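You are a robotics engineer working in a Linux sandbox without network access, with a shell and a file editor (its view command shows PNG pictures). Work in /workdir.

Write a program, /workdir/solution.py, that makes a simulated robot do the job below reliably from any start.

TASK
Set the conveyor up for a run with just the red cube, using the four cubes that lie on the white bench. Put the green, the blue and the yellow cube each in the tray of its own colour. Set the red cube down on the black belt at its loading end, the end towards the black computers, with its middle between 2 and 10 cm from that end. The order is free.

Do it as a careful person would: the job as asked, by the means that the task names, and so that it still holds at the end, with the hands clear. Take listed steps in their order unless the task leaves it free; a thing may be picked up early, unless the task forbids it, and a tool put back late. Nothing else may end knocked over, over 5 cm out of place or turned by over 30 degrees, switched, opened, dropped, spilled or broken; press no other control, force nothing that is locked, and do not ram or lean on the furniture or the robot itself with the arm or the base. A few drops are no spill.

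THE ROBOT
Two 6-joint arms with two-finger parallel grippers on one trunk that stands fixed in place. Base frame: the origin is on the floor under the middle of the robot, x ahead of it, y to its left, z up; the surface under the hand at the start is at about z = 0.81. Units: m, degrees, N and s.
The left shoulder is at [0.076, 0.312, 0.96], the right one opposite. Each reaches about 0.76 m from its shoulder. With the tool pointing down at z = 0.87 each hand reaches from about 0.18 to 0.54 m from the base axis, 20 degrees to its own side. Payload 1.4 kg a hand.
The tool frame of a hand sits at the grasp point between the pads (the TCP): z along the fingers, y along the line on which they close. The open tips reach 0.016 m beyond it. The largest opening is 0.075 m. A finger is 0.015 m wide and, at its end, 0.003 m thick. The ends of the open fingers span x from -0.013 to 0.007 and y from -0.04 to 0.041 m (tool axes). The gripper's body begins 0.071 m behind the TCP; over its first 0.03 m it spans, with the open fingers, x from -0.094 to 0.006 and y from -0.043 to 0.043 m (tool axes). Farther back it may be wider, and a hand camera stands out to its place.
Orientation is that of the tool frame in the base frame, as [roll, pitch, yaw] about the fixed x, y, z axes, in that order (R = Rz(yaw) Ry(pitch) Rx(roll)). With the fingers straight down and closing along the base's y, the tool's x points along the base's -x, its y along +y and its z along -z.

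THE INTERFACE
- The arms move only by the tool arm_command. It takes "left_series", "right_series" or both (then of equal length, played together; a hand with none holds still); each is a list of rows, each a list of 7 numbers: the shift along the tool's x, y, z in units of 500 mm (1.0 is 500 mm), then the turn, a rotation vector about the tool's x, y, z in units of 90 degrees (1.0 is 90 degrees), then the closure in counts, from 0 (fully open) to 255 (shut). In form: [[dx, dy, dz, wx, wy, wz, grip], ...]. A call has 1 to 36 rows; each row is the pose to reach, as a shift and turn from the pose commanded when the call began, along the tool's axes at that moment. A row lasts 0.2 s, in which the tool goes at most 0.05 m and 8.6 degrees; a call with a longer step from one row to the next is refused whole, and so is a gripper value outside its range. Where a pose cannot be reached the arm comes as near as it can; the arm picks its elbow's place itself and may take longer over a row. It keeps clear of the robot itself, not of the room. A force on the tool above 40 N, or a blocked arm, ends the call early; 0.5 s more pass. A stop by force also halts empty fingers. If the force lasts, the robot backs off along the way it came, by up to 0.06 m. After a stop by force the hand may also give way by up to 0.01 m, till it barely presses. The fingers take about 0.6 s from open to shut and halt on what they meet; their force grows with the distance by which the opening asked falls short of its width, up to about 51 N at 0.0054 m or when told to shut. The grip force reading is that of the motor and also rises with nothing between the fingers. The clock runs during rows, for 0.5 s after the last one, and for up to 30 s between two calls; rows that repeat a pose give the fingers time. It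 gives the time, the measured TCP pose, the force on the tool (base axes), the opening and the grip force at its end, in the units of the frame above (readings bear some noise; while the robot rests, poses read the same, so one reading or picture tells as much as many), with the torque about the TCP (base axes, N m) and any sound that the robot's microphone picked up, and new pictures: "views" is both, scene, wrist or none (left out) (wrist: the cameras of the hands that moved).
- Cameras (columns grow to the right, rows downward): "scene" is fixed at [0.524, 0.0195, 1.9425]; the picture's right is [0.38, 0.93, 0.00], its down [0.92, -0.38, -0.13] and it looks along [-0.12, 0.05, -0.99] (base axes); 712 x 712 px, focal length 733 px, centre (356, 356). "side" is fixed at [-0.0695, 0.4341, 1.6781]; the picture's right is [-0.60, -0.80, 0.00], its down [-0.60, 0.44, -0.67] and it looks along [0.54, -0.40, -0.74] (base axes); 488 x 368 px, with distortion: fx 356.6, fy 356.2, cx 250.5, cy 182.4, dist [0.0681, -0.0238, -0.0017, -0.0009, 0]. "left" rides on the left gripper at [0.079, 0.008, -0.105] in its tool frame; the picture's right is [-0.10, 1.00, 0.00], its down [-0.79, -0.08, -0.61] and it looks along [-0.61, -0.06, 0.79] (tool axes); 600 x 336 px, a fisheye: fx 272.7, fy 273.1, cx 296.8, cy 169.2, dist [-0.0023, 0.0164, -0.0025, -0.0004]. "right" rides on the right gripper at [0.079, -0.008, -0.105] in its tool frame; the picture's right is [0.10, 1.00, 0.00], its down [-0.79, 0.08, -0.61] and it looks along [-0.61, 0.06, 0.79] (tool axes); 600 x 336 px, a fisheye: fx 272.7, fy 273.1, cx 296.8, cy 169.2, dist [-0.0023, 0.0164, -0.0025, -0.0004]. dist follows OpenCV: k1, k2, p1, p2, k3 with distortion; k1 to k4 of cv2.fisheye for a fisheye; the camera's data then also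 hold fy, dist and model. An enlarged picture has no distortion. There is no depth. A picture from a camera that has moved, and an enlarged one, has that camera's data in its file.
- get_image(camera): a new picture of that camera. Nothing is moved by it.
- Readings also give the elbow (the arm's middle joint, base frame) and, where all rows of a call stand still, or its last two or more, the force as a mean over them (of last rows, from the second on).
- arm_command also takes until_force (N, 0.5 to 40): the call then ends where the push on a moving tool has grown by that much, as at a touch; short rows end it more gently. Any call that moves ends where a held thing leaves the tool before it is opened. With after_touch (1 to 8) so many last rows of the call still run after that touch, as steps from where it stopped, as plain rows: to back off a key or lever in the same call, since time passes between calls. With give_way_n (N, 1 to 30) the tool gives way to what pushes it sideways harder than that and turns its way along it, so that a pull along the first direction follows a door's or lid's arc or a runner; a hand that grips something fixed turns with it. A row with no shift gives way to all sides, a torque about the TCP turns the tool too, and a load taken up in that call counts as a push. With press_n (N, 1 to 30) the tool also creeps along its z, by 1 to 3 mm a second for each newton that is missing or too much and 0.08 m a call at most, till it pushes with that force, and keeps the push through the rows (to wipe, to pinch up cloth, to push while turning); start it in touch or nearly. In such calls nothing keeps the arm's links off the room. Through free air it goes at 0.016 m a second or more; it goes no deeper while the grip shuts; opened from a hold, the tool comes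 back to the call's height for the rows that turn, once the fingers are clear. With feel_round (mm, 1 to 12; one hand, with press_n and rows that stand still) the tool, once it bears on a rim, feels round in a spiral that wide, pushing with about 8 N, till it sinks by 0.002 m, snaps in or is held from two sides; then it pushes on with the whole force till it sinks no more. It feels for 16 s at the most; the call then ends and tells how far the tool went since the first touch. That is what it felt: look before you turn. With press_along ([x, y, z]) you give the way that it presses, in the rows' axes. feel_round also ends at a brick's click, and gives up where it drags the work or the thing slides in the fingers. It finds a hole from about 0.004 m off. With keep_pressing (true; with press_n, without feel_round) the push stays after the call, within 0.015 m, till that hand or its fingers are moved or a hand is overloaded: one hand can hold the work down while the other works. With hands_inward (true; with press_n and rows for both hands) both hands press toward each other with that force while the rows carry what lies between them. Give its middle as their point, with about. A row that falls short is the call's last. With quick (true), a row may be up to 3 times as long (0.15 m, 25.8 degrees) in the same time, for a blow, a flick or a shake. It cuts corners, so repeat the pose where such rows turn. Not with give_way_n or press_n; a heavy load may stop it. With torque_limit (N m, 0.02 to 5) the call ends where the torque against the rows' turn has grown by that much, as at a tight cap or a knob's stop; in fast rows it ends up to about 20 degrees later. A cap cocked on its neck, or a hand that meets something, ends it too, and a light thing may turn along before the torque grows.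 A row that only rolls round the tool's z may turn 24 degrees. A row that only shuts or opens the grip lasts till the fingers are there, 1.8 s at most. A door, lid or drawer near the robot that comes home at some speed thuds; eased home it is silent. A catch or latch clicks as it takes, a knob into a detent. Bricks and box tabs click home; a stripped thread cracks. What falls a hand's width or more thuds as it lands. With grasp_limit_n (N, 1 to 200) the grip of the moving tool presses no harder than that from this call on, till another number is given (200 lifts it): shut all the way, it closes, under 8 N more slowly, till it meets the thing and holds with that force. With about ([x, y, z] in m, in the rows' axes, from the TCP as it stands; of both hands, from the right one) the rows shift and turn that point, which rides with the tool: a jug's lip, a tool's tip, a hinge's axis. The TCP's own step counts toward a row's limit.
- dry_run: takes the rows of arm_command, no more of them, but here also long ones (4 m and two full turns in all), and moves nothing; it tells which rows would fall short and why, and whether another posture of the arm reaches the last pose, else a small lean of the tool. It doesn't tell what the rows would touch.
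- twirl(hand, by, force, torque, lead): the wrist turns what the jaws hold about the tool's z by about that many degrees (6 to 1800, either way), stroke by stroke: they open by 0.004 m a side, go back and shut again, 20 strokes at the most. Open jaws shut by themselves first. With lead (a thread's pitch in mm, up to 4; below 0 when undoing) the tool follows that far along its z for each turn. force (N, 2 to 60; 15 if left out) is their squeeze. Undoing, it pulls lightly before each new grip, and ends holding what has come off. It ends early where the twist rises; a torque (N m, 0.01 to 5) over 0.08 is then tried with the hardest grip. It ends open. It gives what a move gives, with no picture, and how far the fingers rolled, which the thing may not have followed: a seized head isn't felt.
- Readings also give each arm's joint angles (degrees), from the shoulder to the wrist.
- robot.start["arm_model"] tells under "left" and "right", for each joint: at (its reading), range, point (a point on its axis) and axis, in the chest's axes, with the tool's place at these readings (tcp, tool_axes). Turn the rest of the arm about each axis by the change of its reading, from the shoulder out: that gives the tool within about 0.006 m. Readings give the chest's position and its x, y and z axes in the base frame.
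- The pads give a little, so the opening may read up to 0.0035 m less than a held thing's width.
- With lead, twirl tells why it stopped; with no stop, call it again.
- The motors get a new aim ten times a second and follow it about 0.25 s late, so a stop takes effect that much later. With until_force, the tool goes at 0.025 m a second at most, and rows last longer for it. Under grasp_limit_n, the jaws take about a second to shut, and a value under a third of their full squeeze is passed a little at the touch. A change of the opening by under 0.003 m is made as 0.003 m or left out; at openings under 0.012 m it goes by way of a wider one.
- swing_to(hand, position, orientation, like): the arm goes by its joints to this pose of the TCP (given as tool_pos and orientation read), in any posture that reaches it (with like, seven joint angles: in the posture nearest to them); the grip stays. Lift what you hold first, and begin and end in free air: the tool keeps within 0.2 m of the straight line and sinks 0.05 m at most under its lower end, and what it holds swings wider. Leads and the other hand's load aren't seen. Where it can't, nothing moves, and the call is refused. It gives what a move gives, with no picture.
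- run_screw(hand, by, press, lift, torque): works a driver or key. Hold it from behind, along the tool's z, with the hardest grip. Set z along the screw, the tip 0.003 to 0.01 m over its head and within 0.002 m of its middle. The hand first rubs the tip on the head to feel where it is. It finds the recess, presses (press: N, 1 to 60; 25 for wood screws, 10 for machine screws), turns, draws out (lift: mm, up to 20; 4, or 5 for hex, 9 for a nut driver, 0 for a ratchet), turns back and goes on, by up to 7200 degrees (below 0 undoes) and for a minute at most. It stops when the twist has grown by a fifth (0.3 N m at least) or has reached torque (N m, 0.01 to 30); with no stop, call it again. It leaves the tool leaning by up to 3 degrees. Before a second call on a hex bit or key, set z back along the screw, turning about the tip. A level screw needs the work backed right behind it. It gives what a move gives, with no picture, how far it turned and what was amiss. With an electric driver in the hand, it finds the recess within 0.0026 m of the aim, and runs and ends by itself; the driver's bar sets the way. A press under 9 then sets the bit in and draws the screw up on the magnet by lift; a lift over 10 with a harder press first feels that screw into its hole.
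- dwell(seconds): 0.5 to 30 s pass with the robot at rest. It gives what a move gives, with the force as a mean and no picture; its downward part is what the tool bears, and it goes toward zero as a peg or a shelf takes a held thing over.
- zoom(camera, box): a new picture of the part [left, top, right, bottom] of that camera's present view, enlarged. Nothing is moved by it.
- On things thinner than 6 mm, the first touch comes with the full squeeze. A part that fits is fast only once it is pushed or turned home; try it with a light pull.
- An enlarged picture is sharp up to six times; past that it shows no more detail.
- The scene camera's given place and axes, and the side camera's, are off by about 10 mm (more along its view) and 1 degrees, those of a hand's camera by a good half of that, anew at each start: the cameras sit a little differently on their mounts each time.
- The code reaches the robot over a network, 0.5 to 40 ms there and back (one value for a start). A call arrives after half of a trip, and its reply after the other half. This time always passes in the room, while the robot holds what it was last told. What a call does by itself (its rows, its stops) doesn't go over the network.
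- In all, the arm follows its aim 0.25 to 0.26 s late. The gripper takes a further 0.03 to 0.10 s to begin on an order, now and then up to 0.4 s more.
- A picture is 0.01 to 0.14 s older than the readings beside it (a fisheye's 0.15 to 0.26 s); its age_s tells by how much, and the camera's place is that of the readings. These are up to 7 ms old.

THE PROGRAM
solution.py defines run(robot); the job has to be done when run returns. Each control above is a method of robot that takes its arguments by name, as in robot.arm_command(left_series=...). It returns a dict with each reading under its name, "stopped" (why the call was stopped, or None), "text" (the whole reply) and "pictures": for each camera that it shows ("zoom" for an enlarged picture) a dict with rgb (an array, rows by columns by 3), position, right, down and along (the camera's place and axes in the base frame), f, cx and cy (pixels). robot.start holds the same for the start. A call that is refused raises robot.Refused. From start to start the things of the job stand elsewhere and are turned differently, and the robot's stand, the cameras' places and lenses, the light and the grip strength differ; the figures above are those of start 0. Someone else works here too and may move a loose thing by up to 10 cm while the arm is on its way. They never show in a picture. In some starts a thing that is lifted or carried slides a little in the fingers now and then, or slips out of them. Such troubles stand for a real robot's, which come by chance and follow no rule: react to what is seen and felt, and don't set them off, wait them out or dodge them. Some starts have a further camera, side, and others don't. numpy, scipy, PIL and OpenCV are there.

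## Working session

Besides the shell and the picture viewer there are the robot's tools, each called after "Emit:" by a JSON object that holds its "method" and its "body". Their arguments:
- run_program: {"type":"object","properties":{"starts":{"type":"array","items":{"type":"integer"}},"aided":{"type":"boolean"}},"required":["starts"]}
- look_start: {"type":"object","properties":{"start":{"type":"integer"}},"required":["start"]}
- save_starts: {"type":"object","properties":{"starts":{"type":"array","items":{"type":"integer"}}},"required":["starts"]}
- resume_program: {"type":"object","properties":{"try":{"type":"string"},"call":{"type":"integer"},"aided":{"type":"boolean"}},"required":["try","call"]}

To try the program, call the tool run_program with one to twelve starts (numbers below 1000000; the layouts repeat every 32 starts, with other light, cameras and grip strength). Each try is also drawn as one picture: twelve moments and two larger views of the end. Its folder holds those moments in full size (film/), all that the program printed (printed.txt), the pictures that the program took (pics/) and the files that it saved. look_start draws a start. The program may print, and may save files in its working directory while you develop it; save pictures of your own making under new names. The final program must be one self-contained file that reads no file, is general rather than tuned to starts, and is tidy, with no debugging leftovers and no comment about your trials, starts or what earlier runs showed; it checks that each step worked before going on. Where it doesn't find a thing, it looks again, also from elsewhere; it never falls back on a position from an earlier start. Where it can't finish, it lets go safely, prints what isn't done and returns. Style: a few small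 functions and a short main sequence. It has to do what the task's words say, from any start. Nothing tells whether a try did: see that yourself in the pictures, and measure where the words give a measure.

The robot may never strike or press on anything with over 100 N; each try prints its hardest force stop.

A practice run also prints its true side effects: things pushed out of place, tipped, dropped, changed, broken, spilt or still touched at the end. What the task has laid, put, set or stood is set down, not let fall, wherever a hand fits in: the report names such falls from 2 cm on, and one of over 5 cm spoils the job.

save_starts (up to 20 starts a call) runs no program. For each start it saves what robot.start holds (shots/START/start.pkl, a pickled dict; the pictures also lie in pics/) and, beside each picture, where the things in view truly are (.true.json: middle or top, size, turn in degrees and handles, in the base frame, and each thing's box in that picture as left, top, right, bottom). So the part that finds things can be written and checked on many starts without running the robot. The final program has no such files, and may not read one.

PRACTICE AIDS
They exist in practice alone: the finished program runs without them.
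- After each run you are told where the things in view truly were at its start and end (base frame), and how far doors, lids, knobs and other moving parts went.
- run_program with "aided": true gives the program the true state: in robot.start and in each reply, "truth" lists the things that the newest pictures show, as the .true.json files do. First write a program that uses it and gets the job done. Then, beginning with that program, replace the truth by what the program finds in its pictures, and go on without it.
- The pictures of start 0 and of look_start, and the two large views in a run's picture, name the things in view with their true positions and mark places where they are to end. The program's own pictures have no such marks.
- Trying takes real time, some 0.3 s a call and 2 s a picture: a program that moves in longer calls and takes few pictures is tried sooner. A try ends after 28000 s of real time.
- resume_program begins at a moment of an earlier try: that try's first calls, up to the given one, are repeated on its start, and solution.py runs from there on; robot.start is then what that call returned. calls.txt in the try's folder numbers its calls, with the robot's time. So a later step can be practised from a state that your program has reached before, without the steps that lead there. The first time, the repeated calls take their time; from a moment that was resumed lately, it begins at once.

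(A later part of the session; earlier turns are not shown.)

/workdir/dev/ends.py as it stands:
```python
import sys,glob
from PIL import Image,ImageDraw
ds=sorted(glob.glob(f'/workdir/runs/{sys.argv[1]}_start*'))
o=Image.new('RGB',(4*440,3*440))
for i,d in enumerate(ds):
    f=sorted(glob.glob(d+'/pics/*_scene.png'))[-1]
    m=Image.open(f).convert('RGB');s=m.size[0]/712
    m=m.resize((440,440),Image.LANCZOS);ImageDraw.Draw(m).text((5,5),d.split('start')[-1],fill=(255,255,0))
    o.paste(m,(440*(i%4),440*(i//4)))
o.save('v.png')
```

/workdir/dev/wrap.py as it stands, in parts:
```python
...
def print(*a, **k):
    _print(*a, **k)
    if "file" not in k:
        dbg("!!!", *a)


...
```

Emit:
{"method": "run_program", "body": {"starts": [32012,35213,38414,41615,44816,48017,51218,54419,57620,60821,64022,67223]}}

```text
start 32012: the program ran to its end; ended at 230 s after 115 calls; force stops 0; side effects: none; picture: runs/043_start32012/film.png
truly, at the start (base frame, m): yellow cube middle [0.535, 0.185, 0.912], turned 17.0 degrees; yellow tray middle [0.382, 0.289, 0.916], turned -88.0 degrees; blue cube middle [0.529, 0.096, 0.912], turned -47.0 degrees; blue tray middle [0.374, 0.146, 0.916], turned -166.0 degrees; green cube middle [0.568, -0.025, 0.912], turned 39.0 degrees; green tray middle [0.536, -0.216, 0.916], turned -79.0 degrees; red cube middle [0.442, -0.07, 0.912], turned -123.0 degrees; belt loading end top [0.704, -0.047, 0.955], turned -92.0 degrees; stabiliser button middle [0.739, -0.403, 0.879], slid to -0.0 (shut 0.0, open 0.002); near computer button middle [0.708, -0.542, 1.048], slid to -0.0 (shut 0.0, open 0.002); corner jig middle [0.764, -0.205, 0.901], turned -90.0 degrees
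truly, at the end (base frame, m): yellow cube middle [0.382, 0.289, 0.915], turned -1.0 degrees; yellow tray middle [0.382, 0.289, 0.916], turned -88.0 degrees; blue cube middle [0.373, 0.141, 0.915], turned 14.0 degrees; blue tray middle [0.374, 0.146, 0.916], turned -166.0 degrees; green cube middle [0.533, -0.217, 0.915], turned 15.0 degrees; green tray middle [0.538, -0.216, 0.916], turned -79.0 degrees; red cube middle [0.682, -0.059, 0.967], turned -158.0 degrees; belt loading end top [0.704, -0.047, 0.955], turned -91.0 degrees
truly, parts that move: stabiliser button slides from 0 (shut) to 2 (open) mm: -0 at the start, -0 to -0 on the way, -0 at the end; near computer button slides from 0 (shut) to 2 (open) mm: -0 at the start, -0 to -0 on the way, -0 at the end

start 35213: the program ran to its end; ended at 240 s after 120 calls; force stops 0; side effects: none; picture: runs/043_start35213/film.png
truly, at the start (base frame, m): yellow cube middle [0.551, 0.178, 0.912], turned -177.0 degrees; yellow tray middle [0.432, 0.239, 0.916], turned -86.0 degrees; blue cube middle [0.563, 0.006, 0.912], turned -147.0 degrees; blue tray middle [0.459, 0.028, 0.916], turned 98.0 degrees; green cube middle [0.576, -0.079, 0.912], turned -103.0 degrees; green tray middle [0.448, -0.237, 0.916], turned 107.0 degrees; red cube middle [0.478, -0.125, 0.912], turned 117.0 degrees; belt loading end top [0.754, -0.097, 0.955], turned -92.0 degrees
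truly, at the end (base frame, m): yellow cube middle [0.429, 0.237, 0.915], turned -173.0 degrees; yellow tray middle [0.432, 0.239, 0.916], turned -86.0 degrees; blue cube middle [0.452, 0.029, 0.915], turned -167.0 degrees; blue tray middle [0.46, 0.029, 0.916], turned 97.0 degrees; green cube middle [0.448, -0.237, 0.915], turned -71.0 degrees; green tray middle [0.45, -0.237, 0.916], turned 107.0 degrees; red cube middle [0.744, -0.104, 0.967], turned 107.0 degrees; belt loading end top [0.754, -0.097, 0.955], turned -91.0 degrees
truly, parts that move: stabiliser button slides from 0 (shut) to 2 (open) mm: -0 at the start, -0 to -0 on the way, -0 at the end

start 38414: the program ran to its end; ended at 241 s after 121 calls; force stops 0; side effects: none; picture: runs/043_start38414/film.png
truly, at the start (base frame, m): yellow cube middle [0.593, 0.1, 0.912], turned 48.0 degrees; yellow tray middle [0.443, 0.317, 0.916], turned -17.0 degrees; blue cube middle [0.6, -0.008, 0.912], turned -137.0 degrees; blue tray middle [0.428, -0.027, 0.916], turned 95.0 degrees; green cube middle [0.592, -0.073, 0.912], turned 97.0 degrees; green tray middle [0.515, -0.239, 0.916], turned -2.0 degrees; red cube middle [0.509, -0.129, 0.912], turned -173.0 degrees; belt loading end top [0.754, -0.097, 0.955], turned -92.0 degrees
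truly, at the end (base frame, m): yellow cube middle [0.447, 0.322, 0.915], turned 76.0 degrees; yellow tray middle [0.446, 0.317, 0.916], turned -17.0 degrees; blue cube middle [0.431, -0.024, 0.915], turned -175.0 degrees; blue tray middle [0.431, -0.025, 0.916], turned 95.0 degrees; green cube middle [0.52, -0.239, 0.915], turned 91.0 degrees; green tray middle [0.52, -0.238, 0.916], turned -2.0 degrees; red cube middle [0.741, -0.114, 0.967], turned -168.0 degrees; belt loading end top [0.754, -0.097, 0.955], turned -91.0 degrees
truly, parts that move: stabiliser button slides from 0 (shut) to 2 (open) mm: -0 at the start, -0 to -0 on the way, -0 at the end; near computer button slides from 0 (shut) to 2 (open) mm: -0 at the start, -0 to -0 on the way, -0 at the end

start 41615: the program ran to its end; ended at 253 s after 122 calls; force stops 0; side effects: none; picture: runs/043_start41615/film.png
truly, at the start (base frame, m): yellow cube middle [0.58, 0.19, 0.912], turned -90.0 degrees; yellow tray middle [0.585, 0.288, 0.916], turned 151.0 degrees; blue cube middle [0.562, 0.134, 0.912], turned 102.0 degrees; blue tray middle [0.419, 0.115, 0.916], turned -138.0 degrees; green cube middle [0.602, -0.021, 0.912], turned -35.0 degrees; green tray middle [0.513, -0.173, 0.916], turned -20.0 degrees; red cube middle [0.526, -0.058, 0.912], turned 123.0 degrees; belt loading end top [0.754, 0.003, 0.955], turned -92.0 degrees; stabiliser button middle [0.789, -0.353, 0.879], slid to -0.0 (shut 0.0, open 0.002); corner jig middle [0.814, -0.155, 0.901], turned -90.0 degrees; near computer button middle [0.758, -0.492, 1.048], slid to -0.0 (shut 0.0, open 0.002)
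truly, at the end (base frame, m): yellow cube middle [0.585, 0.29, 0.915], turned -121.0 degrees; yellow tray middle [0.589, 0.288, 0.916], turned 151.0 degrees; blue cube middle [0.419, 0.117, 0.915], turned 44.0 degrees; blue tray middle [0.419, 0.115, 0.916], turned -138.0 degrees; green cube middle [0.513, -0.174, 0.915], turned -32.0 degrees; green tray middle [0.518, -0.178, 0.916], turned -20.0 degrees; red cube middle [0.733, -0.009, 0.967], turned 114.0 degrees; belt loading end top [0.754, 0.003, 0.955], turned -91.0 degrees
truly, parts that move: stabiliser button slides from 0 (shut) to 2 (open) mm: -0 at the start, -0 to -0 on the way, -0 at the end; near computer button slides from 0 (shut) to 2 (open) mm: -0 at the start, -0 to -0 on the way, -0 at the end

start 44816: the program ran to its end; ended at 242 s after 117 calls; force stops 0; side effects: none; picture: runs/043_start44816/film.png
truly, at the start (base frame, m): yellow cube middle [0.563, 0.142, 0.912], turned -80.0 degrees; yellow tray middle [0.557, 0.326, 0.916], turned 60.0 degrees; blue cube middle [0.579, 0.031, 0.912], turned -126.0 degrees; blue tray middle [0.458, 0.039, 0.916], turned 129.0 degrees; green cube middle [0.563, -0.054, 0.912], turned 111.0 degrees; green tray middle [0.55, -0.209, 0.916], turned 79.0 degrees; red cube middle [0.482, -0.078, 0.912], turned 143.0 degrees; belt loading end top [0.754, -0.047, 0.955], turned -92.0 degrees
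truly, at the end (base frame, m): yellow cube middle [0.552, 0.326, 0.915], turned -121.0 degrees; yellow tray middle [0.557, 0.326, 0.916], turned 60.0 degrees; blue cube middle [0.458, 0.033, 0.915], turned -138.0 degrees; blue tray middle [0.461, 0.035, 0.916], turned 129.0 degrees; green cube middle [0.55, -0.213, 0.915], turned 79.0 degrees; green tray middle [0.553, -0.209, 0.916], turned 80.0 degrees; red cube middle [0.733, -0.059, 0.967], turned 111.0 degrees; belt loading end top [0.754, -0.047, 0.955], turned -91.0 degrees
truly, parts that move: stabiliser button slides from 0 (shut) to 2 (open) mm: -0 at the start, -0 to -0 on the way, -0 at the end; near computer button slides from 0 (shut) to 2 (open) mm: -0 at the start, -0 to -0 on the way, -0 at the end; near mouse wheel turns from 0 (shut) to 360 (open) degrees: -0 at the start, -0 to -0 on the way, -0 at the end

start 48017: the program ran to its end; ended at 258 s after 129 calls; force stops 0; side effects: none; picture: runs/043_start48017/film.png
truly, at the start (base frame, m): yellow cube middle [0.597, 0.112, 0.912], turned -157.0 degrees; yellow tray middle [0.487, 0.232, 0.916], turned -53.0 degrees; blue cube middle [0.584, -0.009, 0.912], turned 133.0 degrees; blue tray middle [0.448, 0.013, 0.916], turned 80.0 degrees; green cube middle [0.611, -0.084, 0.912], turned 1.0 degrees; green tray middle [0.601, -0.23, 0.916], turned 61.0 degrees; red cube middle [0.497, -0.109, 0.912], turned -20.0 degrees; belt loading end top [0.754, -0.097, 0.955], turned -92.0 degrees
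truly, at the end (base frame, m): yellow cube middle [0.49, 0.238, 0.915], turned -141.0 degrees; yellow tray middle [0.491, 0.231, 0.916], turned -53.0 degrees; blue cube middle [0.454, 0.013, 0.915], turned 165.0 degrees; blue tray middle [0.448, 0.013, 0.916], turned 80.0 degrees; green cube middle [0.596, -0.235, 0.915], turned -31.0 degrees; green tray middle [0.603, -0.233, 0.916], turned 61.0 degrees; red cube middle [0.739, -0.117, 0.967], turned 5.0 degrees; belt loading end top [0.754, -0.097, 0.955], turned -91.0 degrees
truly, parts that move: stabiliser button slides from 0 (shut) to 2 (open) mm: -0 at the start, -0 to -0 on the way, -0 at the end; near computer button slides from 0 (shut) to 2 (open) mm: -0 at the start, -0 to -0 on the way, -0 at the end

start 51218: the program ran to its end; ended at 303 s after 148 calls; force stops 0; side effects: none; picture: runs/043_start51218/film.png
truly, at the start (base frame, m): yellow cube middle [0.574, 0.201, 0.912], turned -171.0 degrees; yellow tray middle [0.583, 0.291, 0.916], turned 83.0 degrees; blue cube middle [0.574, 0.148, 0.912], turned 118.0 degrees; blue tray middle [0.42, 0.08, 0.916], turned -78.0 degrees; green cube middle [0.606, -0.026, 0.912], turned 161.0 degrees; green tray middle [0.563, -0.173, 0.916], turned -76.0 degrees; red cube middle [0.536, -0.048, 0.912], turned -30.0 degrees; belt loading end top [0.754, 0.003, 0.955], turned -92.0 degrees; corner jig middle [0.814, -0.155, 0.901], turned -90.0 degrees; near computer button middle [0.758, -0.492, 1.048], slid to -0.0 (shut 0.0, open 0.002)
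truly, at the end (base frame, m): yellow cube middle [0.578, 0.289, 0.915], turned 166.0 degrees; yellow tray middle [0.585, 0.291, 0.916], turned 82.0 degrees; blue cube middle [0.419, 0.074, 0.915], turned -174.0 degrees; blue tray middle [0.422, 0.079, 0.916], turned -78.0 degrees; green cube middle [0.56, -0.172, 0.915], turned -163.0 degrees; green tray middle [0.568, -0.172, 0.916], turned -76.0 degrees; red cube middle [0.729, -0.012, 0.967], turned -26.0 degrees; belt loading end top [0.754, 0.003, 0.955], turned -91.0 degrees
truly, parts that move: near computer button slides from 0 (shut) to 2 (open) mm: -0 at the start, -0 to -0 on the way, -0 at the end; stabiliser button slides from 0 (shut) to 2 (open) mm: -0 at the start, -0 to -0 on the way, -0 at the end

start 54419: the program ran to its end; ended at 245 s after 119 calls; force stops 0; side effects: none; picture: runs/043_start54419/film.png
truly, at the start (base frame, m): yellow cube middle [0.587, 0.062, 0.912], turned -167.0 degrees; yellow tray middle [0.441, 0.28, 0.916], turned 122.0 degrees; blue cube middle [0.579, -0.01, 0.912], turned 156.0 degrees; blue tray middle [0.445, 0.06, 0.916], turned -71.0 degrees; green cube middle [0.619, -0.096, 0.912], turned -95.0 degrees; green tray middle [0.491, -0.234, 0.916], turned -157.0 degrees; red cube middle [0.504, -0.113, 0.912], turned 10.0 degrees; belt loading end top [0.754, -0.097, 0.955], turned -92.0 degrees
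truly, at the end (base frame, m): yellow cube middle [0.441, 0.279, 0.915], turned -151.0 degrees; yellow tray middle [0.442, 0.28, 0.916], turned 122.0 degrees; blue cube middle [0.449, 0.062, 0.915], turned 110.0 degrees; blue tray middle [0.448, 0.058, 0.916], turned -71.0 degrees; green cube middle [0.496, -0.233, 0.915], turned -63.0 degrees; green tray middle [0.496, -0.233, 0.916], turned -157.0 degrees; red cube middle [0.744, -0.1, 0.967], turned 16.0 degrees; belt loading end top [0.754, -0.097, 0.955], turned -91.0 degrees
truly, parts that move: stabiliser button slides from 0 (shut) to 2 (open) mm: -0 at the start, -0 to -0 on the way, -0 at the end; pump button slides from 0 (shut) to 2 (open) mm: -0 at the start, -0 to -0 on the way, -0 at the end

start 57620: the program ran to its end; ended at 246 s after 119 calls; force stops 0; side effects: none; picture: runs/043_start57620/film.png
truly, at the start (base frame, m): yellow cube middle [0.597, 0.274, 0.912], turned -144.0 degrees; yellow tray middle [0.478, 0.406, 0.916], turned -11.0 degrees; blue cube middle [0.592, 0.183, 0.912], turned 179.0 degrees; blue tray middle [0.488, 0.095, 0.916], turned -102.0 degrees; green cube middle [0.596, 0.045, 0.912], turned 95.0 degrees; green tray middle [0.471, -0.132, 0.916], turned -152.0 degrees; red cube middle [0.498, -0.014, 0.912], turned -164.0 degrees; belt loading end top [0.754, 0.003, 0.955], turned -92.0 degrees; stabiliser button middle [0.789, -0.353, 0.879], slid to -0.0 (shut 0.0, open 0.002); corner jig middle [0.814, -0.155, 0.901], turned -90.0 degrees; near computer button middle [0.758, -0.492, 1.048], slid to -0.0 (shut 0.0, open 0.002)
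truly, at the end (base frame, m): yellow cube middle [0.48, 0.407, 0.915], turned 171.0 degrees; yellow tray middle [0.481, 0.407, 0.916], turned -11.0 degrees; blue cube middle [0.485, 0.093, 0.915], turned 170.0 degrees; blue tray middle [0.488, 0.095, 0.916], turned -102.0 degrees; green cube middle [0.468, -0.132, 0.915], turned 32.0 degrees; green tray middle [0.471, -0.132, 0.916], turned -152.0 degrees; red cube middle [0.725, 0.001, 0.967], turned 161.0 degrees; belt loading end top [0.754, 0.003, 0.955], turned -91.0 degrees
truly, parts that move: stabiliser button slides from 0 (shut) to 2 (open) mm: -0 at the start, -0 to -0 on the way, -0 at the end; near computer button slides from 0 (shut) to 2 (open) mm: -0 at the start, -0 to -0 on the way, -0 at the end

start 60821: the program ran to its end; ended at 247 s after 123 calls; force stops 0; side effects: none; picture: runs/043_start60821/film.png
truly, at the start (base frame, m): yellow cube middle [0.584, 0.223, 0.912], turned -151.0 degrees; yellow tray middle [0.494, 0.357, 0.916], turned 147.0 degrees; blue cube middle [0.591, 0.173, 0.912], turned 95.0 degrees; blue tray middle [0.496, 0.213, 0.916], turned 107.0 degrees; green cube middle [0.592, 0.086, 0.912], turned -10.0 degrees; green tray middle [0.467, -0.106, 0.916], turned -106.0 degrees; red cube middle [0.509, 0.042, 0.912], turned 137.0 degrees; belt loading end top [0.754, 0.053, 0.955], turned -92.0 degrees; stabiliser button middle [0.789, -0.303, 0.879], slid to -0.0 (shut 0.0, open 0.002); near computer button middle [0.758, -0.442, 1.048], slid to -0.0 (shut 0.0, open 0.002); corner jig middle [0.814, -0.105, 0.901], turned -90.0 degrees
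truly, at the end (base frame, m): yellow cube middle [0.49, 0.357, 0.915], turned 148.0 degrees; yellow tray middle [0.494, 0.357, 0.916], turned 147.0 degrees; blue cube middle [0.496, 0.211, 0.915], turned 102.0 degrees; blue tray middle [0.496, 0.213, 0.916], turned 107.0 degrees; green cube middle [0.466, -0.11, 0.915], turned -18.0 degrees; green tray middle [0.469, -0.108, 0.916], turned -106.0 degrees; red cube middle [0.729, 0.035, 0.967], turned 158.0 degrees; belt loading end top [0.754, 0.053, 0.955], turned -91.0 degrees
truly, parts that move: stabiliser button slides from 0 (shut) to 2 (open) mm: -0 at the start, -0 to -0 on the way, -0 at the end; near computer button slides from 0 (shut) to 2 (open) mm: -0 at the start, -0 to -0 on the way, -0 at the end

start 64022: the program ran to its end; ended at 272 s after 127 calls; force stops 0; side effects: none; picture: runs/043_start64022/film.png
truly, at the start (base frame, m): yellow cube middle [0.586, 0.105, 0.912], turned 98.0 degrees; yellow tray middle [0.521, 0.372, 0.916], turned 149.0 degrees; blue cube middle [0.587, 0.026, 0.912], turned -85.0 degrees; blue tray middle [0.492, 0.046, 0.916], turned -142.0 degrees; green cube middle [0.591, -0.035, 0.912], turned -176.0 degrees; green tray middle [0.501, -0.183, 0.916], turned -151.0 degrees; red cube middle [0.498, -0.056, 0.912], turned -176.0 degrees; belt loading end top [0.754, -0.047, 0.955], turned -92.0 degrees
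truly, at the end (base frame, m): yellow cube middle [0.517, 0.374, 0.915], turned 58.0 degrees; yellow tray middle [0.521, 0.372, 0.916], turned 149.0 degrees; blue cube middle [0.471, 0.106, 0.915], turned -48.0 degrees; blue tray middle [0.473, 0.106, 0.916], turned -142.0 degrees; green cube middle [0.504, -0.183, 0.915], turned -149.0 degrees; green tray middle [0.503, -0.183, 0.916], turned -151.0 degrees; red cube middle [0.737, -0.06, 0.967], turned -159.0 degrees; belt loading end top [0.754, -0.047, 0.955], turned -91.0 degrees
truly, parts that move: stabiliser button slides from 0 (shut) to 2 (open) mm: -0 at the start, -0 to -0 on the way, -0 at the end; near computer button slides from 0 (shut) to 2 (open) mm: -0 at the start, -0 to -0 on the way, -0 at the end
the bench has changed

start 67223: the program ran to its end; ended at 251 s after 124 calls; force stops 0; side effects: none; picture: runs/043_start67223/film.png
truly, at the start (base frame, m): yellow cube middle [0.598, 0.138, 0.912], turned 5.0 degrees; yellow tray middle [0.462, 0.3, 0.916], turned 72.0 degrees; blue cube middle [0.598, -0.016, 0.912], turned -39.0 degrees; blue tray middle [0.493, 0.001, 0.916], turned -3.0 degrees; green cube middle [0.602, -0.124, 0.912], turned 175.0 degrees; green tray middle [0.545, -0.256, 0.916], turned -84.0 degrees; red cube middle [0.536, -0.163, 0.912], turned -179.0 degrees; belt loading end top [0.754, -0.097, 0.955], turned -92.0 degrees
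truly, at the end (base frame, m): yellow cube middle [0.464, 0.302, 0.915], turned -13.0 degrees; yellow tray middle [0.462, 0.3, 0.916], turned 72.0 degrees; blue cube middle [0.489, 0.003, 0.915], turned 2.0 degrees; blue tray middle [0.497, -0.001, 0.916], turned -4.0 degrees; green cube middle [0.542, -0.259, 0.915], turned -175.0 degrees; green tray middle [0.546, -0.256, 0.916], turned -83.0 degrees; red cube middle [0.745, -0.102, 0.967], turned -164.0 degrees; belt loading end top [0.754, -0.097, 0.955], turned -91.0 degrees
truly, parts that move: stabiliser button slides from 0 (shut) to 2 (open) mm: -0 at the start, -0 to -0 on the way, -0 at the end; near computer button slides from 0 (shut) to 2 (open) mm: -0 at the start, -0 to -0 on the way, -0 at the end; pump button slides from 0 (shut) to 2 (open) mm: -0 at the start, -0 to -0 on the way, -0 at the end
```

```bash
cd /workdir/dev; python ends.py 043; ls ../runs/043_start51218/pics | grep png | sed 's/.png//; s/_zoom/z/; s/_scene/S/' | tr '\n' ' '; python - <<'EOF'
from PIL import Image
import glob
a=Image.open('v.png').resize((1320,990))
fs=sorted(glob.glob('/workdir/runs/043_start51218/film/*.png'))
o=Image.new('RGB',(1320,990+440));o.paste(a,(0,0))
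for i,f in enumerate(fs):o.paste(Image.open(f).convert('RGB').resize((220,220),Image.LANCZOS),(220*(i%6),990+220*(i//6)))
o.save('v.png')
EOF
```

```text
000_left 000_right 000S 000_side 007S 010z 012z 013z 018z 020z 021z 026S 027z 029z 039S 040z 042z 054S 057S 058z 060z 070S 071z 074z 087S 090S 091z 093z 096z 100z 108S 109z 111z 124S 127S 128z 130z 138S 150S 152S 153z 155z 165S 177S 
```

View /workdir/dev/v.png

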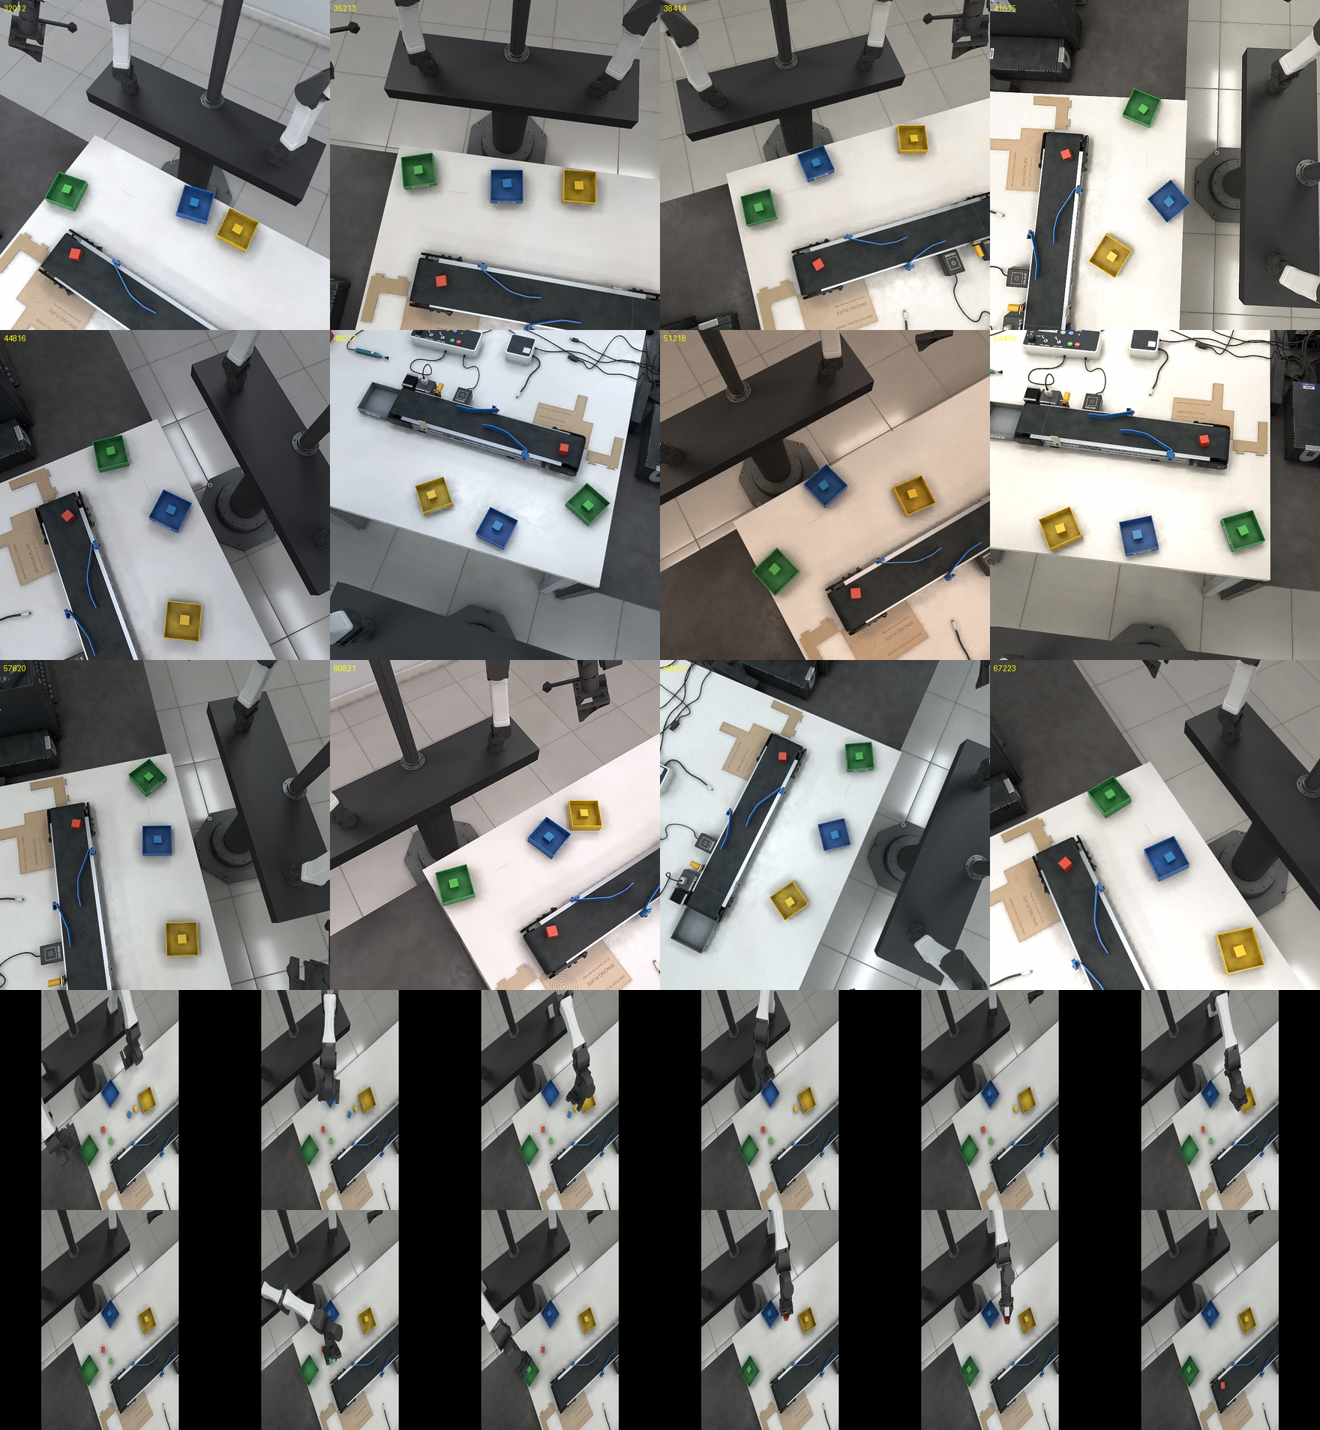

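Emit:
{"method": "run_program", "body": {"starts": [70424,73625,76826,83227,86428,89629,92830,99231,102404,105610,108803,115208]}}

```text
start 70424: the program ran to its end; ended at 251 s after 122 calls; force stops 0; side effects: none; picture: runs/044_start70424/film.png
truly, at the start (base frame, m): yellow cube middle [0.584, 0.125, 0.912], turned -66.0 degrees; yellow tray middle [0.467, 0.304, 0.916], turned -38.0 degrees; blue cube middle [0.569, -0.018, 0.912], turned 35.0 degrees; blue tray middle [0.475, 0.036, 0.916], turned -110.0 degrees; green cube middle [0.551, -0.074, 0.912], turned -16.0 degrees; green tray middle [0.6, -0.153, 0.916], turned 179.0 degrees; red cube middle [0.492, -0.1, 0.912], turned -30.0 degrees; belt loading end top [0.754, -0.047, 0.955], turned -92.0 degrees
truly, at the end (base frame, m): yellow cube middle [0.466, 0.31, 0.915], turned -128.0 degrees; yellow tray middle [0.467, 0.304, 0.916], turned -38.0 degrees; blue cube middle [0.476, 0.034, 0.915], turned 70.0 degrees; blue tray middle [0.477, 0.038, 0.916], turned -110.0 degrees; green cube middle [0.594, -0.155, 0.915], turned -90.0 degrees; green tray middle [0.603, -0.152, 0.916], turned 179.0 degrees; red cube middle [0.721, -0.061, 0.967], turned -58.0 degrees; belt loading end top [0.754, -0.047, 0.955], turned -91.0 degrees
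truly, parts that move: stabiliser button slides from 0 (shut) to 2 (open) mm: -0 at the start, -0 to -0 on the way, -0 at the end; near computer button slides from 0 (shut) to 2 (open) mm: -0 at the start, -0 to -0 on the way, -0 at the end

start 73625: the program ran to its end; ended at 308 s after 149 calls; force stops 0; side effects: none; picture: runs/044_start73625/film.png
truly, at the start (base frame, m): yellow cube middle [0.564, 0.252, 0.912], turned 38.0 degrees; yellow tray middle [0.495, 0.403, 0.916], turned -101.0 degrees; blue cube middle [0.547, 0.145, 0.912], turned 25.0 degrees; blue tray middle [0.447, 0.119, 0.916], turned -129.0 degrees; green cube middle [0.562, 0.027, 0.912], turned 6.0 degrees; green tray middle [0.462, -0.111, 0.916], turned 62.0 degrees; red cube middle [0.515, -0.001, 0.912], turned -134.0 degrees; belt loading end top [0.754, 0.003, 0.955], turned -92.0 degrees; stabiliser button middle [0.789, -0.353, 0.879], slid to -0.0 (shut 0.0, open 0.002); corner jig middle [0.814, -0.155, 0.901], turned -90.0 degrees; near computer button middle [0.758, -0.492, 1.048], slid to -0.0 (shut 0.0, open 0.002)
truly, at the end (base frame, m): yellow cube middle [0.495, 0.407, 0.915], turned 82.0 degrees; yellow tray middle [0.495, 0.403, 0.916], turned -101.0 degrees; blue cube middle [0.446, 0.121, 0.915], turned -38.0 degrees; blue tray middle [0.447, 0.119, 0.916], turned -129.0 degrees; green cube middle [0.459, -0.106, 0.915], turned -31.0 degrees; green tray middle [0.462, -0.111, 0.916], turned 62.0 degrees; red cube middle [0.74, -0.011, 0.967], turned -158.0 degrees; belt loading end top [0.754, 0.003, 0.955], turned -91.0 degrees
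truly, parts that move: stabiliser button slides from 0 (shut) to 2 (open) mm: -0 at the start, -0 to -0 on the way, -0 at the end; near computer button slides from 0 (shut) to 2 (open) mm: -0 at the start, -0 to -0 on the way, -0 at the end

start 76826: the program ran to its end; ended at 286 s after 144 calls; force stops 0; side effects: none; picture: runs/044_start76826/film.png
truly, at the start (base frame, m): yellow cube middle [0.572, 0.183, 0.912], turned 114.0 degrees; yellow tray middle [0.416, 0.198, 0.916], turned 13.0 degrees; blue cube middle [0.592, 0.038, 0.912], turned -172.0 degrees; blue tray middle [0.491, 0.062, 0.916], turned -91.0 degrees; green cube middle [0.556, -0.102, 0.912], turned 19.0 degrees; green tray middle [0.456, -0.223, 0.916], turned 92.0 degrees; red cube middle [0.512, -0.125, 0.912], turned -84.0 degrees; belt loading end top [0.754, -0.097, 0.955], turned -92.0 degrees
truly, at the end (base frame, m): yellow cube middle [0.415, 0.195, 0.915], turned 102.0 degrees; yellow tray middle [0.416, 0.198, 0.916], turned 12.0 degrees; blue cube middle [0.494, 0.057, 0.915], turned -93.0 degrees; blue tray middle [0.491, 0.062, 0.916], turned -91.0 degrees; green cube middle [0.455, -0.226, 0.915], turned 1.0 degrees; green tray middle [0.456, -0.223, 0.916], turned 92.0 degrees; red cube middle [0.749, -0.105, 0.967], turned -75.0 degrees; belt loading end top [0.754, -0.097, 0.955], turned -91.0 degrees
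truly, parts that move: stabiliser button slides from 0 (shut) to 2 (open) mm: -0 at the start, -0 to -0 on the way, -0 at the end
the blue cube is not seen where the map has it

start 83227: the program ran to its end; ended at 259 s after 126 calls; force stops 0; side effects: none; picture: runs/044_start83227/film.png
truly, at the start (base frame, m): yellow cube middle [0.574, 0.119, 0.912], turned 147.0 degrees; yellow tray middle [0.542, 0.213, 0.916], turned -154.0 degrees; blue cube middle [0.574, -0.018, 0.912], turned 93.0 degrees; blue tray middle [0.449, 0.018, 0.916], turned -44.0 degrees; green cube middle [0.587, -0.102, 0.912], turned -23.0 degrees; green tray middle [0.535, -0.248, 0.916], turned -44.0 degrees; red cube middle [0.518, -0.129, 0.912], turned 153.0 degrees; belt loading end top [0.754, -0.097, 0.955], turned -92.0 degrees
truly, at the end (base frame, m): yellow cube middle [0.538, 0.216, 0.915], turned -153.0 degrees; yellow tray middle [0.542, 0.213, 0.916], turned -154.0 degrees; blue cube middle [0.449, 0.02, 0.915], turned 136.0 degrees; blue tray middle [0.449, 0.018, 0.916], turned -44.0 degrees; green cube middle [0.537, -0.25, 0.915], turned -44.0 degrees; green tray middle [0.535, -0.248, 0.916], turned -44.0 degrees; red cube middle [0.752, -0.108, 0.967], turned -163.0 degrees; belt loading end top [0.754, -0.097, 0.955], turned -91.0 degrees
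truly, parts that move: stabiliser button slides from 0 (shut) to 2 (open) mm: -0 at the start, -0 to -0 on the way, -0 at the end; near computer button slides from 0 (shut) to 2 (open) mm: -0 at the start, -0 to -0 on the way, -0 at the end

start 86428: the program ran to its end; ended at 244 s after 119 calls; force stops 0; side effects: none; picture: runs/044_start86428/film.png
truly, at the start (base frame, m): yellow cube middle [0.596, 0.159, 0.912], turned 36.0 degrees; yellow tray middle [0.53, 0.307, 0.916], turned -18.0 degrees; blue cube middle [0.593, 0.057, 0.912], turned -31.0 degrees; blue tray middle [0.437, 0.069, 0.916], turned -119.0 degrees; green cube middle [0.608, 0.009, 0.912], turned 49.0 degrees; green tray middle [0.447, -0.163, 0.916], turned -68.0 degrees; red cube middle [0.531, -0.035, 0.912], turned 64.0 degrees; belt loading end top [0.754, 0.003, 0.955], turned -92.0 degrees; stabiliser button middle [0.789, -0.353, 0.879], slid to -0.0 (shut 0.0, open 0.002); corner jig middle [0.814, -0.155, 0.901], turned -90.0 degrees; near computer button middle [0.758, -0.492, 1.048], slid to -0.0 (shut 0.0, open 0.002)
truly, at the end (base frame, m): yellow cube middle [0.533, 0.309, 0.915], turned 73.0 degrees; yellow tray middle [0.534, 0.307, 0.916], turned -18.0 degrees; blue cube middle [0.439, 0.071, 0.915], turned -27.0 degrees; blue tray middle [0.44, 0.067, 0.916], turned -119.0 degrees; green cube middle [0.452, -0.165, 0.915], turned 17.0 degrees; green tray middle [0.448, -0.163, 0.916], turned -68.0 degrees; red cube middle [0.732, -0.019, 0.967], turned 113.0 degrees; belt loading end top [0.754, 0.003, 0.955], turned -91.0 degrees
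truly, parts that move: stabiliser button slides from 0 (shut) to 2 (open) mm: -0 at the start, -0 to -0 on the way, -0 at the end; near computer button slides from 0 (shut) to 2 (open) mm: -0 at the start, -0 to -0 on the way, -0 at the end

start 89629: the program ran to its end; ended at 250 s after 123 calls; force stops 0; side effects: none; picture: runs/044_start89629/film.png
truly, at the start (base frame, m): yellow cube middle [0.594, 0.205, 0.912], turned 50.0 degrees; yellow tray middle [0.58, 0.384, 0.916], turned 4.0 degrees; blue cube middle [0.59, 0.036, 0.912], turned -90.0 degrees; blue tray middle [0.511, 0.132, 0.916], turned 87.0 degrees; green cube middle [0.559, -0.022, 0.912], turned -16.0 degrees; green tray middle [0.491, -0.134, 0.916], turned -158.0 degrees; red cube middle [0.5, -0.04, 0.912], turned -90.0 degrees; belt loading end top [0.754, 0.003, 0.955], turned -92.0 degrees; stabiliser button middle [0.789, -0.353, 0.879], slid to -0.0 (shut 0.0, open 0.002); corner jig middle [0.814, -0.155, 0.901], turned -90.0 degrees; near computer button middle [0.758, -0.492, 1.048], slid to -0.0 (shut 0.0, open 0.002)
truly, at the end (base frame, m): yellow cube middle [0.573, 0.381, 0.915], turned 92.0 degrees; yellow tray middle [0.581, 0.384, 0.916], turned 4.0 degrees; blue cube middle [0.512, 0.13, 0.915], turned -95.0 degrees; blue tray middle [0.512, 0.132, 0.916], turned 87.0 degrees; green cube middle [0.495, -0.132, 0.915], turned 20.0 degrees; green tray middle [0.491, -0.134, 0.916], turned -158.0 degrees; red cube middle [0.733, -0.011, 0.967], turned -66.0 degrees; belt loading end top [0.754, 0.003, 0.955], turned -91.0 degrees
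truly, parts that move: stabiliser button slides from 0 (shut) to 2 (open) mm: -0 at the start, -0 to -0 on the way, -0 at the end; near computer button slides from 0 (shut) to 2 (open) mm: -0 at the start, -0 to -0 on the way, -0 at the end

start 92830: the program ran to its end; ended at 255 s after 127 calls; force stops 0; side effects: none; picture: runs/044_start92830/film.png
truly, at the start (base frame, m): yellow cube middle [0.582, 0.206, 0.912], turned -3.0 degrees; yellow tray middle [0.504, 0.23, 0.916], turned 178.0 degrees; blue cube middle [0.594, 0.026, 0.912], turned -162.0 degrees; blue tray middle [0.479, 0.065, 0.916], turned -177.0 degrees; green cube middle [0.589, -0.091, 0.912], turned -32.0 degrees; green tray middle [0.524, -0.25, 0.916], turned -171.0 degrees; red cube middle [0.533, -0.139, 0.912], turned 104.0 degrees; belt loading end top [0.754, -0.097, 0.955], turned -92.0 degrees
truly, at the end (base frame, m): yellow cube middle [0.495, 0.23, 0.915], turned 3.0 degrees; yellow tray middle [0.504, 0.23, 0.916], turned 178.0 degrees; blue cube middle [0.479, 0.071, 0.915], turned -175.0 degrees; blue tray middle [0.479, 0.065, 0.916], turned -177.0 degrees; green cube middle [0.53, -0.247, 0.915], turned 7.0 degrees; green tray middle [0.53, -0.249, 0.916], turned -171.0 degrees; red cube middle [0.75, -0.108, 0.967], turned 103.0 degrees; belt loading end top [0.754, -0.097, 0.955], turned -91.0 degrees
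truly, parts that move: stabiliser button slides from 0 (shut) to 2 (open) mm: -0 at the start, -0 to -0 on the way, -0 at the end; near computer button slides from 0 (shut) to 2 (open) mm: -0 at the start, -0 to -0 on the way, -0 at the end

start 99231: the program ran to its end; ended at 314 s after 145 calls; force stops 0; side effects: none; picture: runs/044_start99231/film.png
truly, at the start (base frame, m): yellow cube middle [0.596, 0.236, 0.912], turned -129.0 degrees; yellow tray middle [0.435, 0.333, 0.916], turned 145.0 degrees; blue cube middle [0.588, 0.104, 0.912], turned 93.0 degrees; blue tray middle [0.433, 0.011, 0.916], turned 30.0 degrees; green cube middle [0.591, 0.031, 0.912], turned -94.0 degrees; green tray middle [0.584, -0.121, 0.916], turned -17.0 degrees; red cube middle [0.54, -0.031, 0.912], turned -96.0 degrees; belt loading end top [0.754, 0.053, 0.955], turned -92.0 degrees; stabiliser button middle [0.789, -0.303, 0.879], slid to -0.0 (shut 0.0, open 0.002); near computer button middle [0.758, -0.442, 1.048], slid to -0.0 (shut 0.0, open 0.002); corner jig middle [0.814, -0.105, 0.901], turned -90.0 degrees
truly, at the end (base frame, m): yellow cube middle [0.434, 0.337, 0.915], turned -125.0 degrees; yellow tray middle [0.435, 0.333, 0.916], turned 145.0 degrees; blue cube middle [0.43, 0.015, 0.915], turned 28.0 degrees; blue tray middle [0.433, 0.011, 0.916], turned 29.0 degrees; green cube middle [0.58, -0.123, 0.915], turned 164.0 degrees; green tray middle [0.587, -0.12, 0.916], turned -17.0 degrees; red cube middle [0.731, 0.033, 0.967], turned -19.0 degrees; belt loading end top [0.754, 0.053, 0.955], turned -91.0 degrees
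truly, parts that move: stabiliser button slides from 0 (shut) to 2 (open) mm: -0 at the start, -0 to -0 on the way, -0 at the end; near computer button slides from 0 (shut) to 2 (open) mm: -0 at the start, -0 to -0 on the way, -0 at the end

start 102404: the program ran to its end; ended at 245 s after 126 calls; force stops 0; side effects: none; picture: runs/044_start102404/film.png
truly, at the start (base frame, m): yellow cube middle [0.566, 0.272, 0.912], turned -140.0 degrees; yellow tray middle [0.41, 0.29, 0.916], turned -94.0 degrees; blue cube middle [0.548, 0.184, 0.912], turned -45.0 degrees; blue tray middle [0.448, 0.054, 0.916], turned -80.0 degrees; green cube middle [0.562, -0.017, 0.912], turned 22.0 degrees; green tray middle [0.597, -0.153, 0.916], turned -96.0 degrees; red cube middle [0.506, -0.049, 0.912], turned 151.0 degrees; belt loading end top [0.754, 0.003, 0.955], turned -92.0 degrees; stabiliser button middle [0.789, -0.353, 0.879], slid to -0.0 (shut 0.0, open 0.002); corner jig middle [0.814, -0.155, 0.901], turned -90.0 degrees; near computer button middle [0.758, -0.492, 1.048], slid to -0.0 (shut 0.0, open 0.002)
truly, at the end (base frame, m): yellow cube middle [0.414, 0.293, 0.915], turned -91.0 degrees; yellow tray middle [0.412, 0.29, 0.916], turned -94.0 degrees; blue cube middle [0.445, 0.055, 0.915], turned 14.0 degrees; blue tray middle [0.448, 0.054, 0.916], turned -80.0 degrees; green cube middle [0.597, -0.152, 0.915], turned -4.0 degrees; green tray middle [0.599, -0.152, 0.916], turned -96.0 degrees; red cube middle [0.737, -0.006, 0.967], turned 109.0 degrees; belt loading end top [0.754, 0.003, 0.955], turned -91.0 degrees
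truly, parts that move: stabiliser button slides from 0 (shut) to 2 (open) mm: -0 at the start, -0 to -0 on the way, -0 at the end; near computer button slides from 0 (shut) to 2 (open) mm: -0 at the start, -0 to -0 on the way, -0 at the end

start 105610: the program ran to its end; ended at 249 s after 120 calls; force stops 0; side effects: none; picture: runs/044_start105610/film.png
truly, at the start (base frame, m): yellow cube middle [0.59, 0.157, 0.912], turned -99.0 degrees; yellow tray middle [0.476, 0.402, 0.916], turned 173.0 degrees; blue cube middle [0.586, 0.053, 0.912], turned 58.0 degrees; blue tray middle [0.485, 0.118, 0.916], turned -96.0 degrees; green cube middle [0.597, -0.024, 0.912], turned 179.0 degrees; green tray middle [0.463, -0.125, 0.916], turned -95.0 degrees; red cube middle [0.562, -0.086, 0.912], turned 24.0 degrees; belt loading end top [0.754, 0.003, 0.955], turned -92.0 degrees; corner jig middle [0.814, -0.155, 0.901], turned -90.0 degrees; near computer button middle [0.758, -0.492, 1.048], slid to -0.0 (shut 0.0, open 0.002)
truly, at the end (base frame, m): yellow cube middle [0.478, 0.404, 0.915], turned -94.0 degrees; yellow tray middle [0.476, 0.402, 0.916], turned 173.0 degrees; blue cube middle [0.486, 0.116, 0.915], turned 86.0 degrees; blue tray middle [0.485, 0.118, 0.916], turned -96.0 degrees; green cube middle [0.466, -0.122, 0.915], turned 174.0 degrees; green tray middle [0.463, -0.125, 0.916], turned -95.0 degrees; red cube middle [0.736, -0.006, 0.967], turned 23.0 degrees; belt loading end top [0.754, 0.003, 0.955], turned -91.0 degrees
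truly, parts that move: near computer button slides from 0 (shut) to 2 (open) mm: -0 at the start, -0 to -0 on the way, -0 at the end; stabiliser button slides from 0 (shut) to 2 (open) mm: -0 at the start, -0 to -0 on the way, -0 at the end; pump button slides from 0 (shut) to 2 (open) mm: -0 at the start, -0 to -0 on the way, -0 at the end

start 108803: the program ran to its end; ended at 241 s after 119 calls; force stops 0; side effects: none; picture: runs/044_start108803/film.png
truly, at the start (base frame, m): yellow cube middle [0.595, 0.253, 0.912], turned 106.0 degrees; yellow tray middle [0.493, 0.253, 0.916], turned 23.0 degrees; blue cube middle [0.593, 0.047, 0.912], turned 58.0 degrees; blue tray middle [0.45, 0.078, 0.916], turned 9.0 degrees; green cube middle [0.597, -0.019, 0.912], turned -157.0 degrees; green tray middle [0.592, -0.162, 0.916], turned -74.0 degrees; red cube middle [0.515, -0.05, 0.912], turned -14.0 degrees; belt loading end top [0.754, 0.003, 0.955], turned -92.0 degrees; corner jig middle [0.814, -0.155, 0.901], turned -90.0 degrees; near computer button middle [0.758, -0.492, 1.048], slid to -0.0 (shut 0.0, open 0.002)
truly, at the end (base frame, m): yellow cube middle [0.497, 0.252, 0.915], turned 111.0 degrees; yellow tray middle [0.493, 0.253, 0.916], turned 23.0 degrees; blue cube middle [0.449, 0.075, 0.915], turned 96.0 degrees; blue tray middle [0.45, 0.078, 0.916], turned 9.0 degrees; green cube middle [0.595, -0.165, 0.915], turned -167.0 degrees; green tray middle [0.597, -0.161, 0.916], turned -74.0 degrees; red cube middle [0.728, -0.02, 0.967], turned 20.0 degrees; belt loading end top [0.754, 0.003, 0.955], turned -91.0 degrees
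truly, parts that move: near computer button slides from 0 (shut) to 2 (open) mm: -0 at the start, -0 to -0 on the way, -0 at the end; near mouse wheel turns from 0 (shut) to 360 (open) degrees: -0 at the start, -0 to -0 on the way, -0 at the end; stabiliser button slides from 0 (shut) to 2 (open) mm: -0 at the start, -0 to -0 on the way, -0 at the end

start 115208: the program ran to its end; ended at 247 s after 125 calls; force stops 0; side effects: none; picture: runs/044_start115208/film.png
truly, at the start (base frame, m): yellow cube middle [0.575, 0.304, 0.912], turned 18.0 degrees; yellow tray middle [0.495, 0.312, 0.916], turned 95.0 degrees; blue cube middle [0.582, 0.195, 0.912], turned -108.0 degrees; blue tray middle [0.42, 0.103, 0.916], turned 47.0 degrees; green cube middle [0.582, 0.005, 0.912], turned -147.0 degrees; green tray middle [0.443, -0.163, 0.916], turned -78.0 degrees; red cube middle [0.538, -0.055, 0.912], turned 5.0 degrees; belt loading end top [0.754, 0.003, 0.955], turned -92.0 degrees; stabiliser button middle [0.789, -0.353, 0.879], slid to -0.0 (shut 0.0, open 0.002); corner jig middle [0.814, -0.155, 0.901], turned -90.0 degrees; near computer button middle [0.758, -0.492, 1.048], slid to -0.0 (shut 0.0, open 0.002)
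truly, at the end (base frame, m): yellow cube middle [0.488, 0.313, 0.915], turned 5.0 degrees; yellow tray middle [0.495, 0.312, 0.916], turned 95.0 degrees; blue cube middle [0.419, 0.103, 0.915], turned -134.0 degrees; blue tray middle [0.42, 0.103, 0.916], turned 47.0 degrees; green cube middle [0.447, -0.161, 0.915], turned -171.0 degrees; green tray middle [0.446, -0.162, 0.916], turned -78.0 degrees; red cube middle [0.731, -0.009, 0.967], turned 22.0 degrees; belt loading end top [0.754, 0.003, 0.955], turned -91.0 degrees
truly, parts that move: stabiliser button slides from 0 (shut) to 2 (open) mm: -0 at the start, -0 to -0 on the way, -0 at the end; near computer button slides from 0 (shut) to 2 (open) mm: -0 at the start, -0 to -0 on the way, -0 at the end
```

```bash
cd /workdir/dev; python ends.py 044; ls ../runs/044_start76826/pics | grep png | sed 's/.png//; s/_zoom/z/; s/_scene/S/' | tr '\n' ' '; python - <<'EOF'
from PIL import Image
import glob,itertools
a=Image.open('v.png').resize((1320,990))
fs=sorted(glob.glob('/workdir/runs/044_start76826/pics/*.png'))[4:]
best=None
for i,f in enumerate(fs):
    if 'scene' in f and i+5<len(fs) and all('zoom' in g for g in fs[i+1:i+6]) and i>3:best=i;break
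sel=fs[best:best+6];print([f[-13:] for f in sel])
o=Image.new('RGB',(1320,990+220));o.paste(a,(0,0))
for i,f in enumerate(sel):o.paste(Image.open(f).convert('RGB').resize((220,220),Image.LANCZOS),(220*i,990))
o.save('v.png')
EOF
```

```text
000_left 000_right 000S 000_side 007S 010z 012z 013z 018z 020z 021z 027S 028z 030z 039S 040z 042z 054S 057S 058z 060z 072S 086S 089S 090z 092z 100S 101z 103z 113S 115S 116z 118z 120z 122z 124z 129S 131z 133z 134z 136z 137z 140z 141z 145S 146z 148z 156S 157z 159z 171S ['115_scene.png', '/116_zoom.png', '/118_zoom.png', '/120_zoom.png', '/122_zoom.png', '/124_zoom.png']
```

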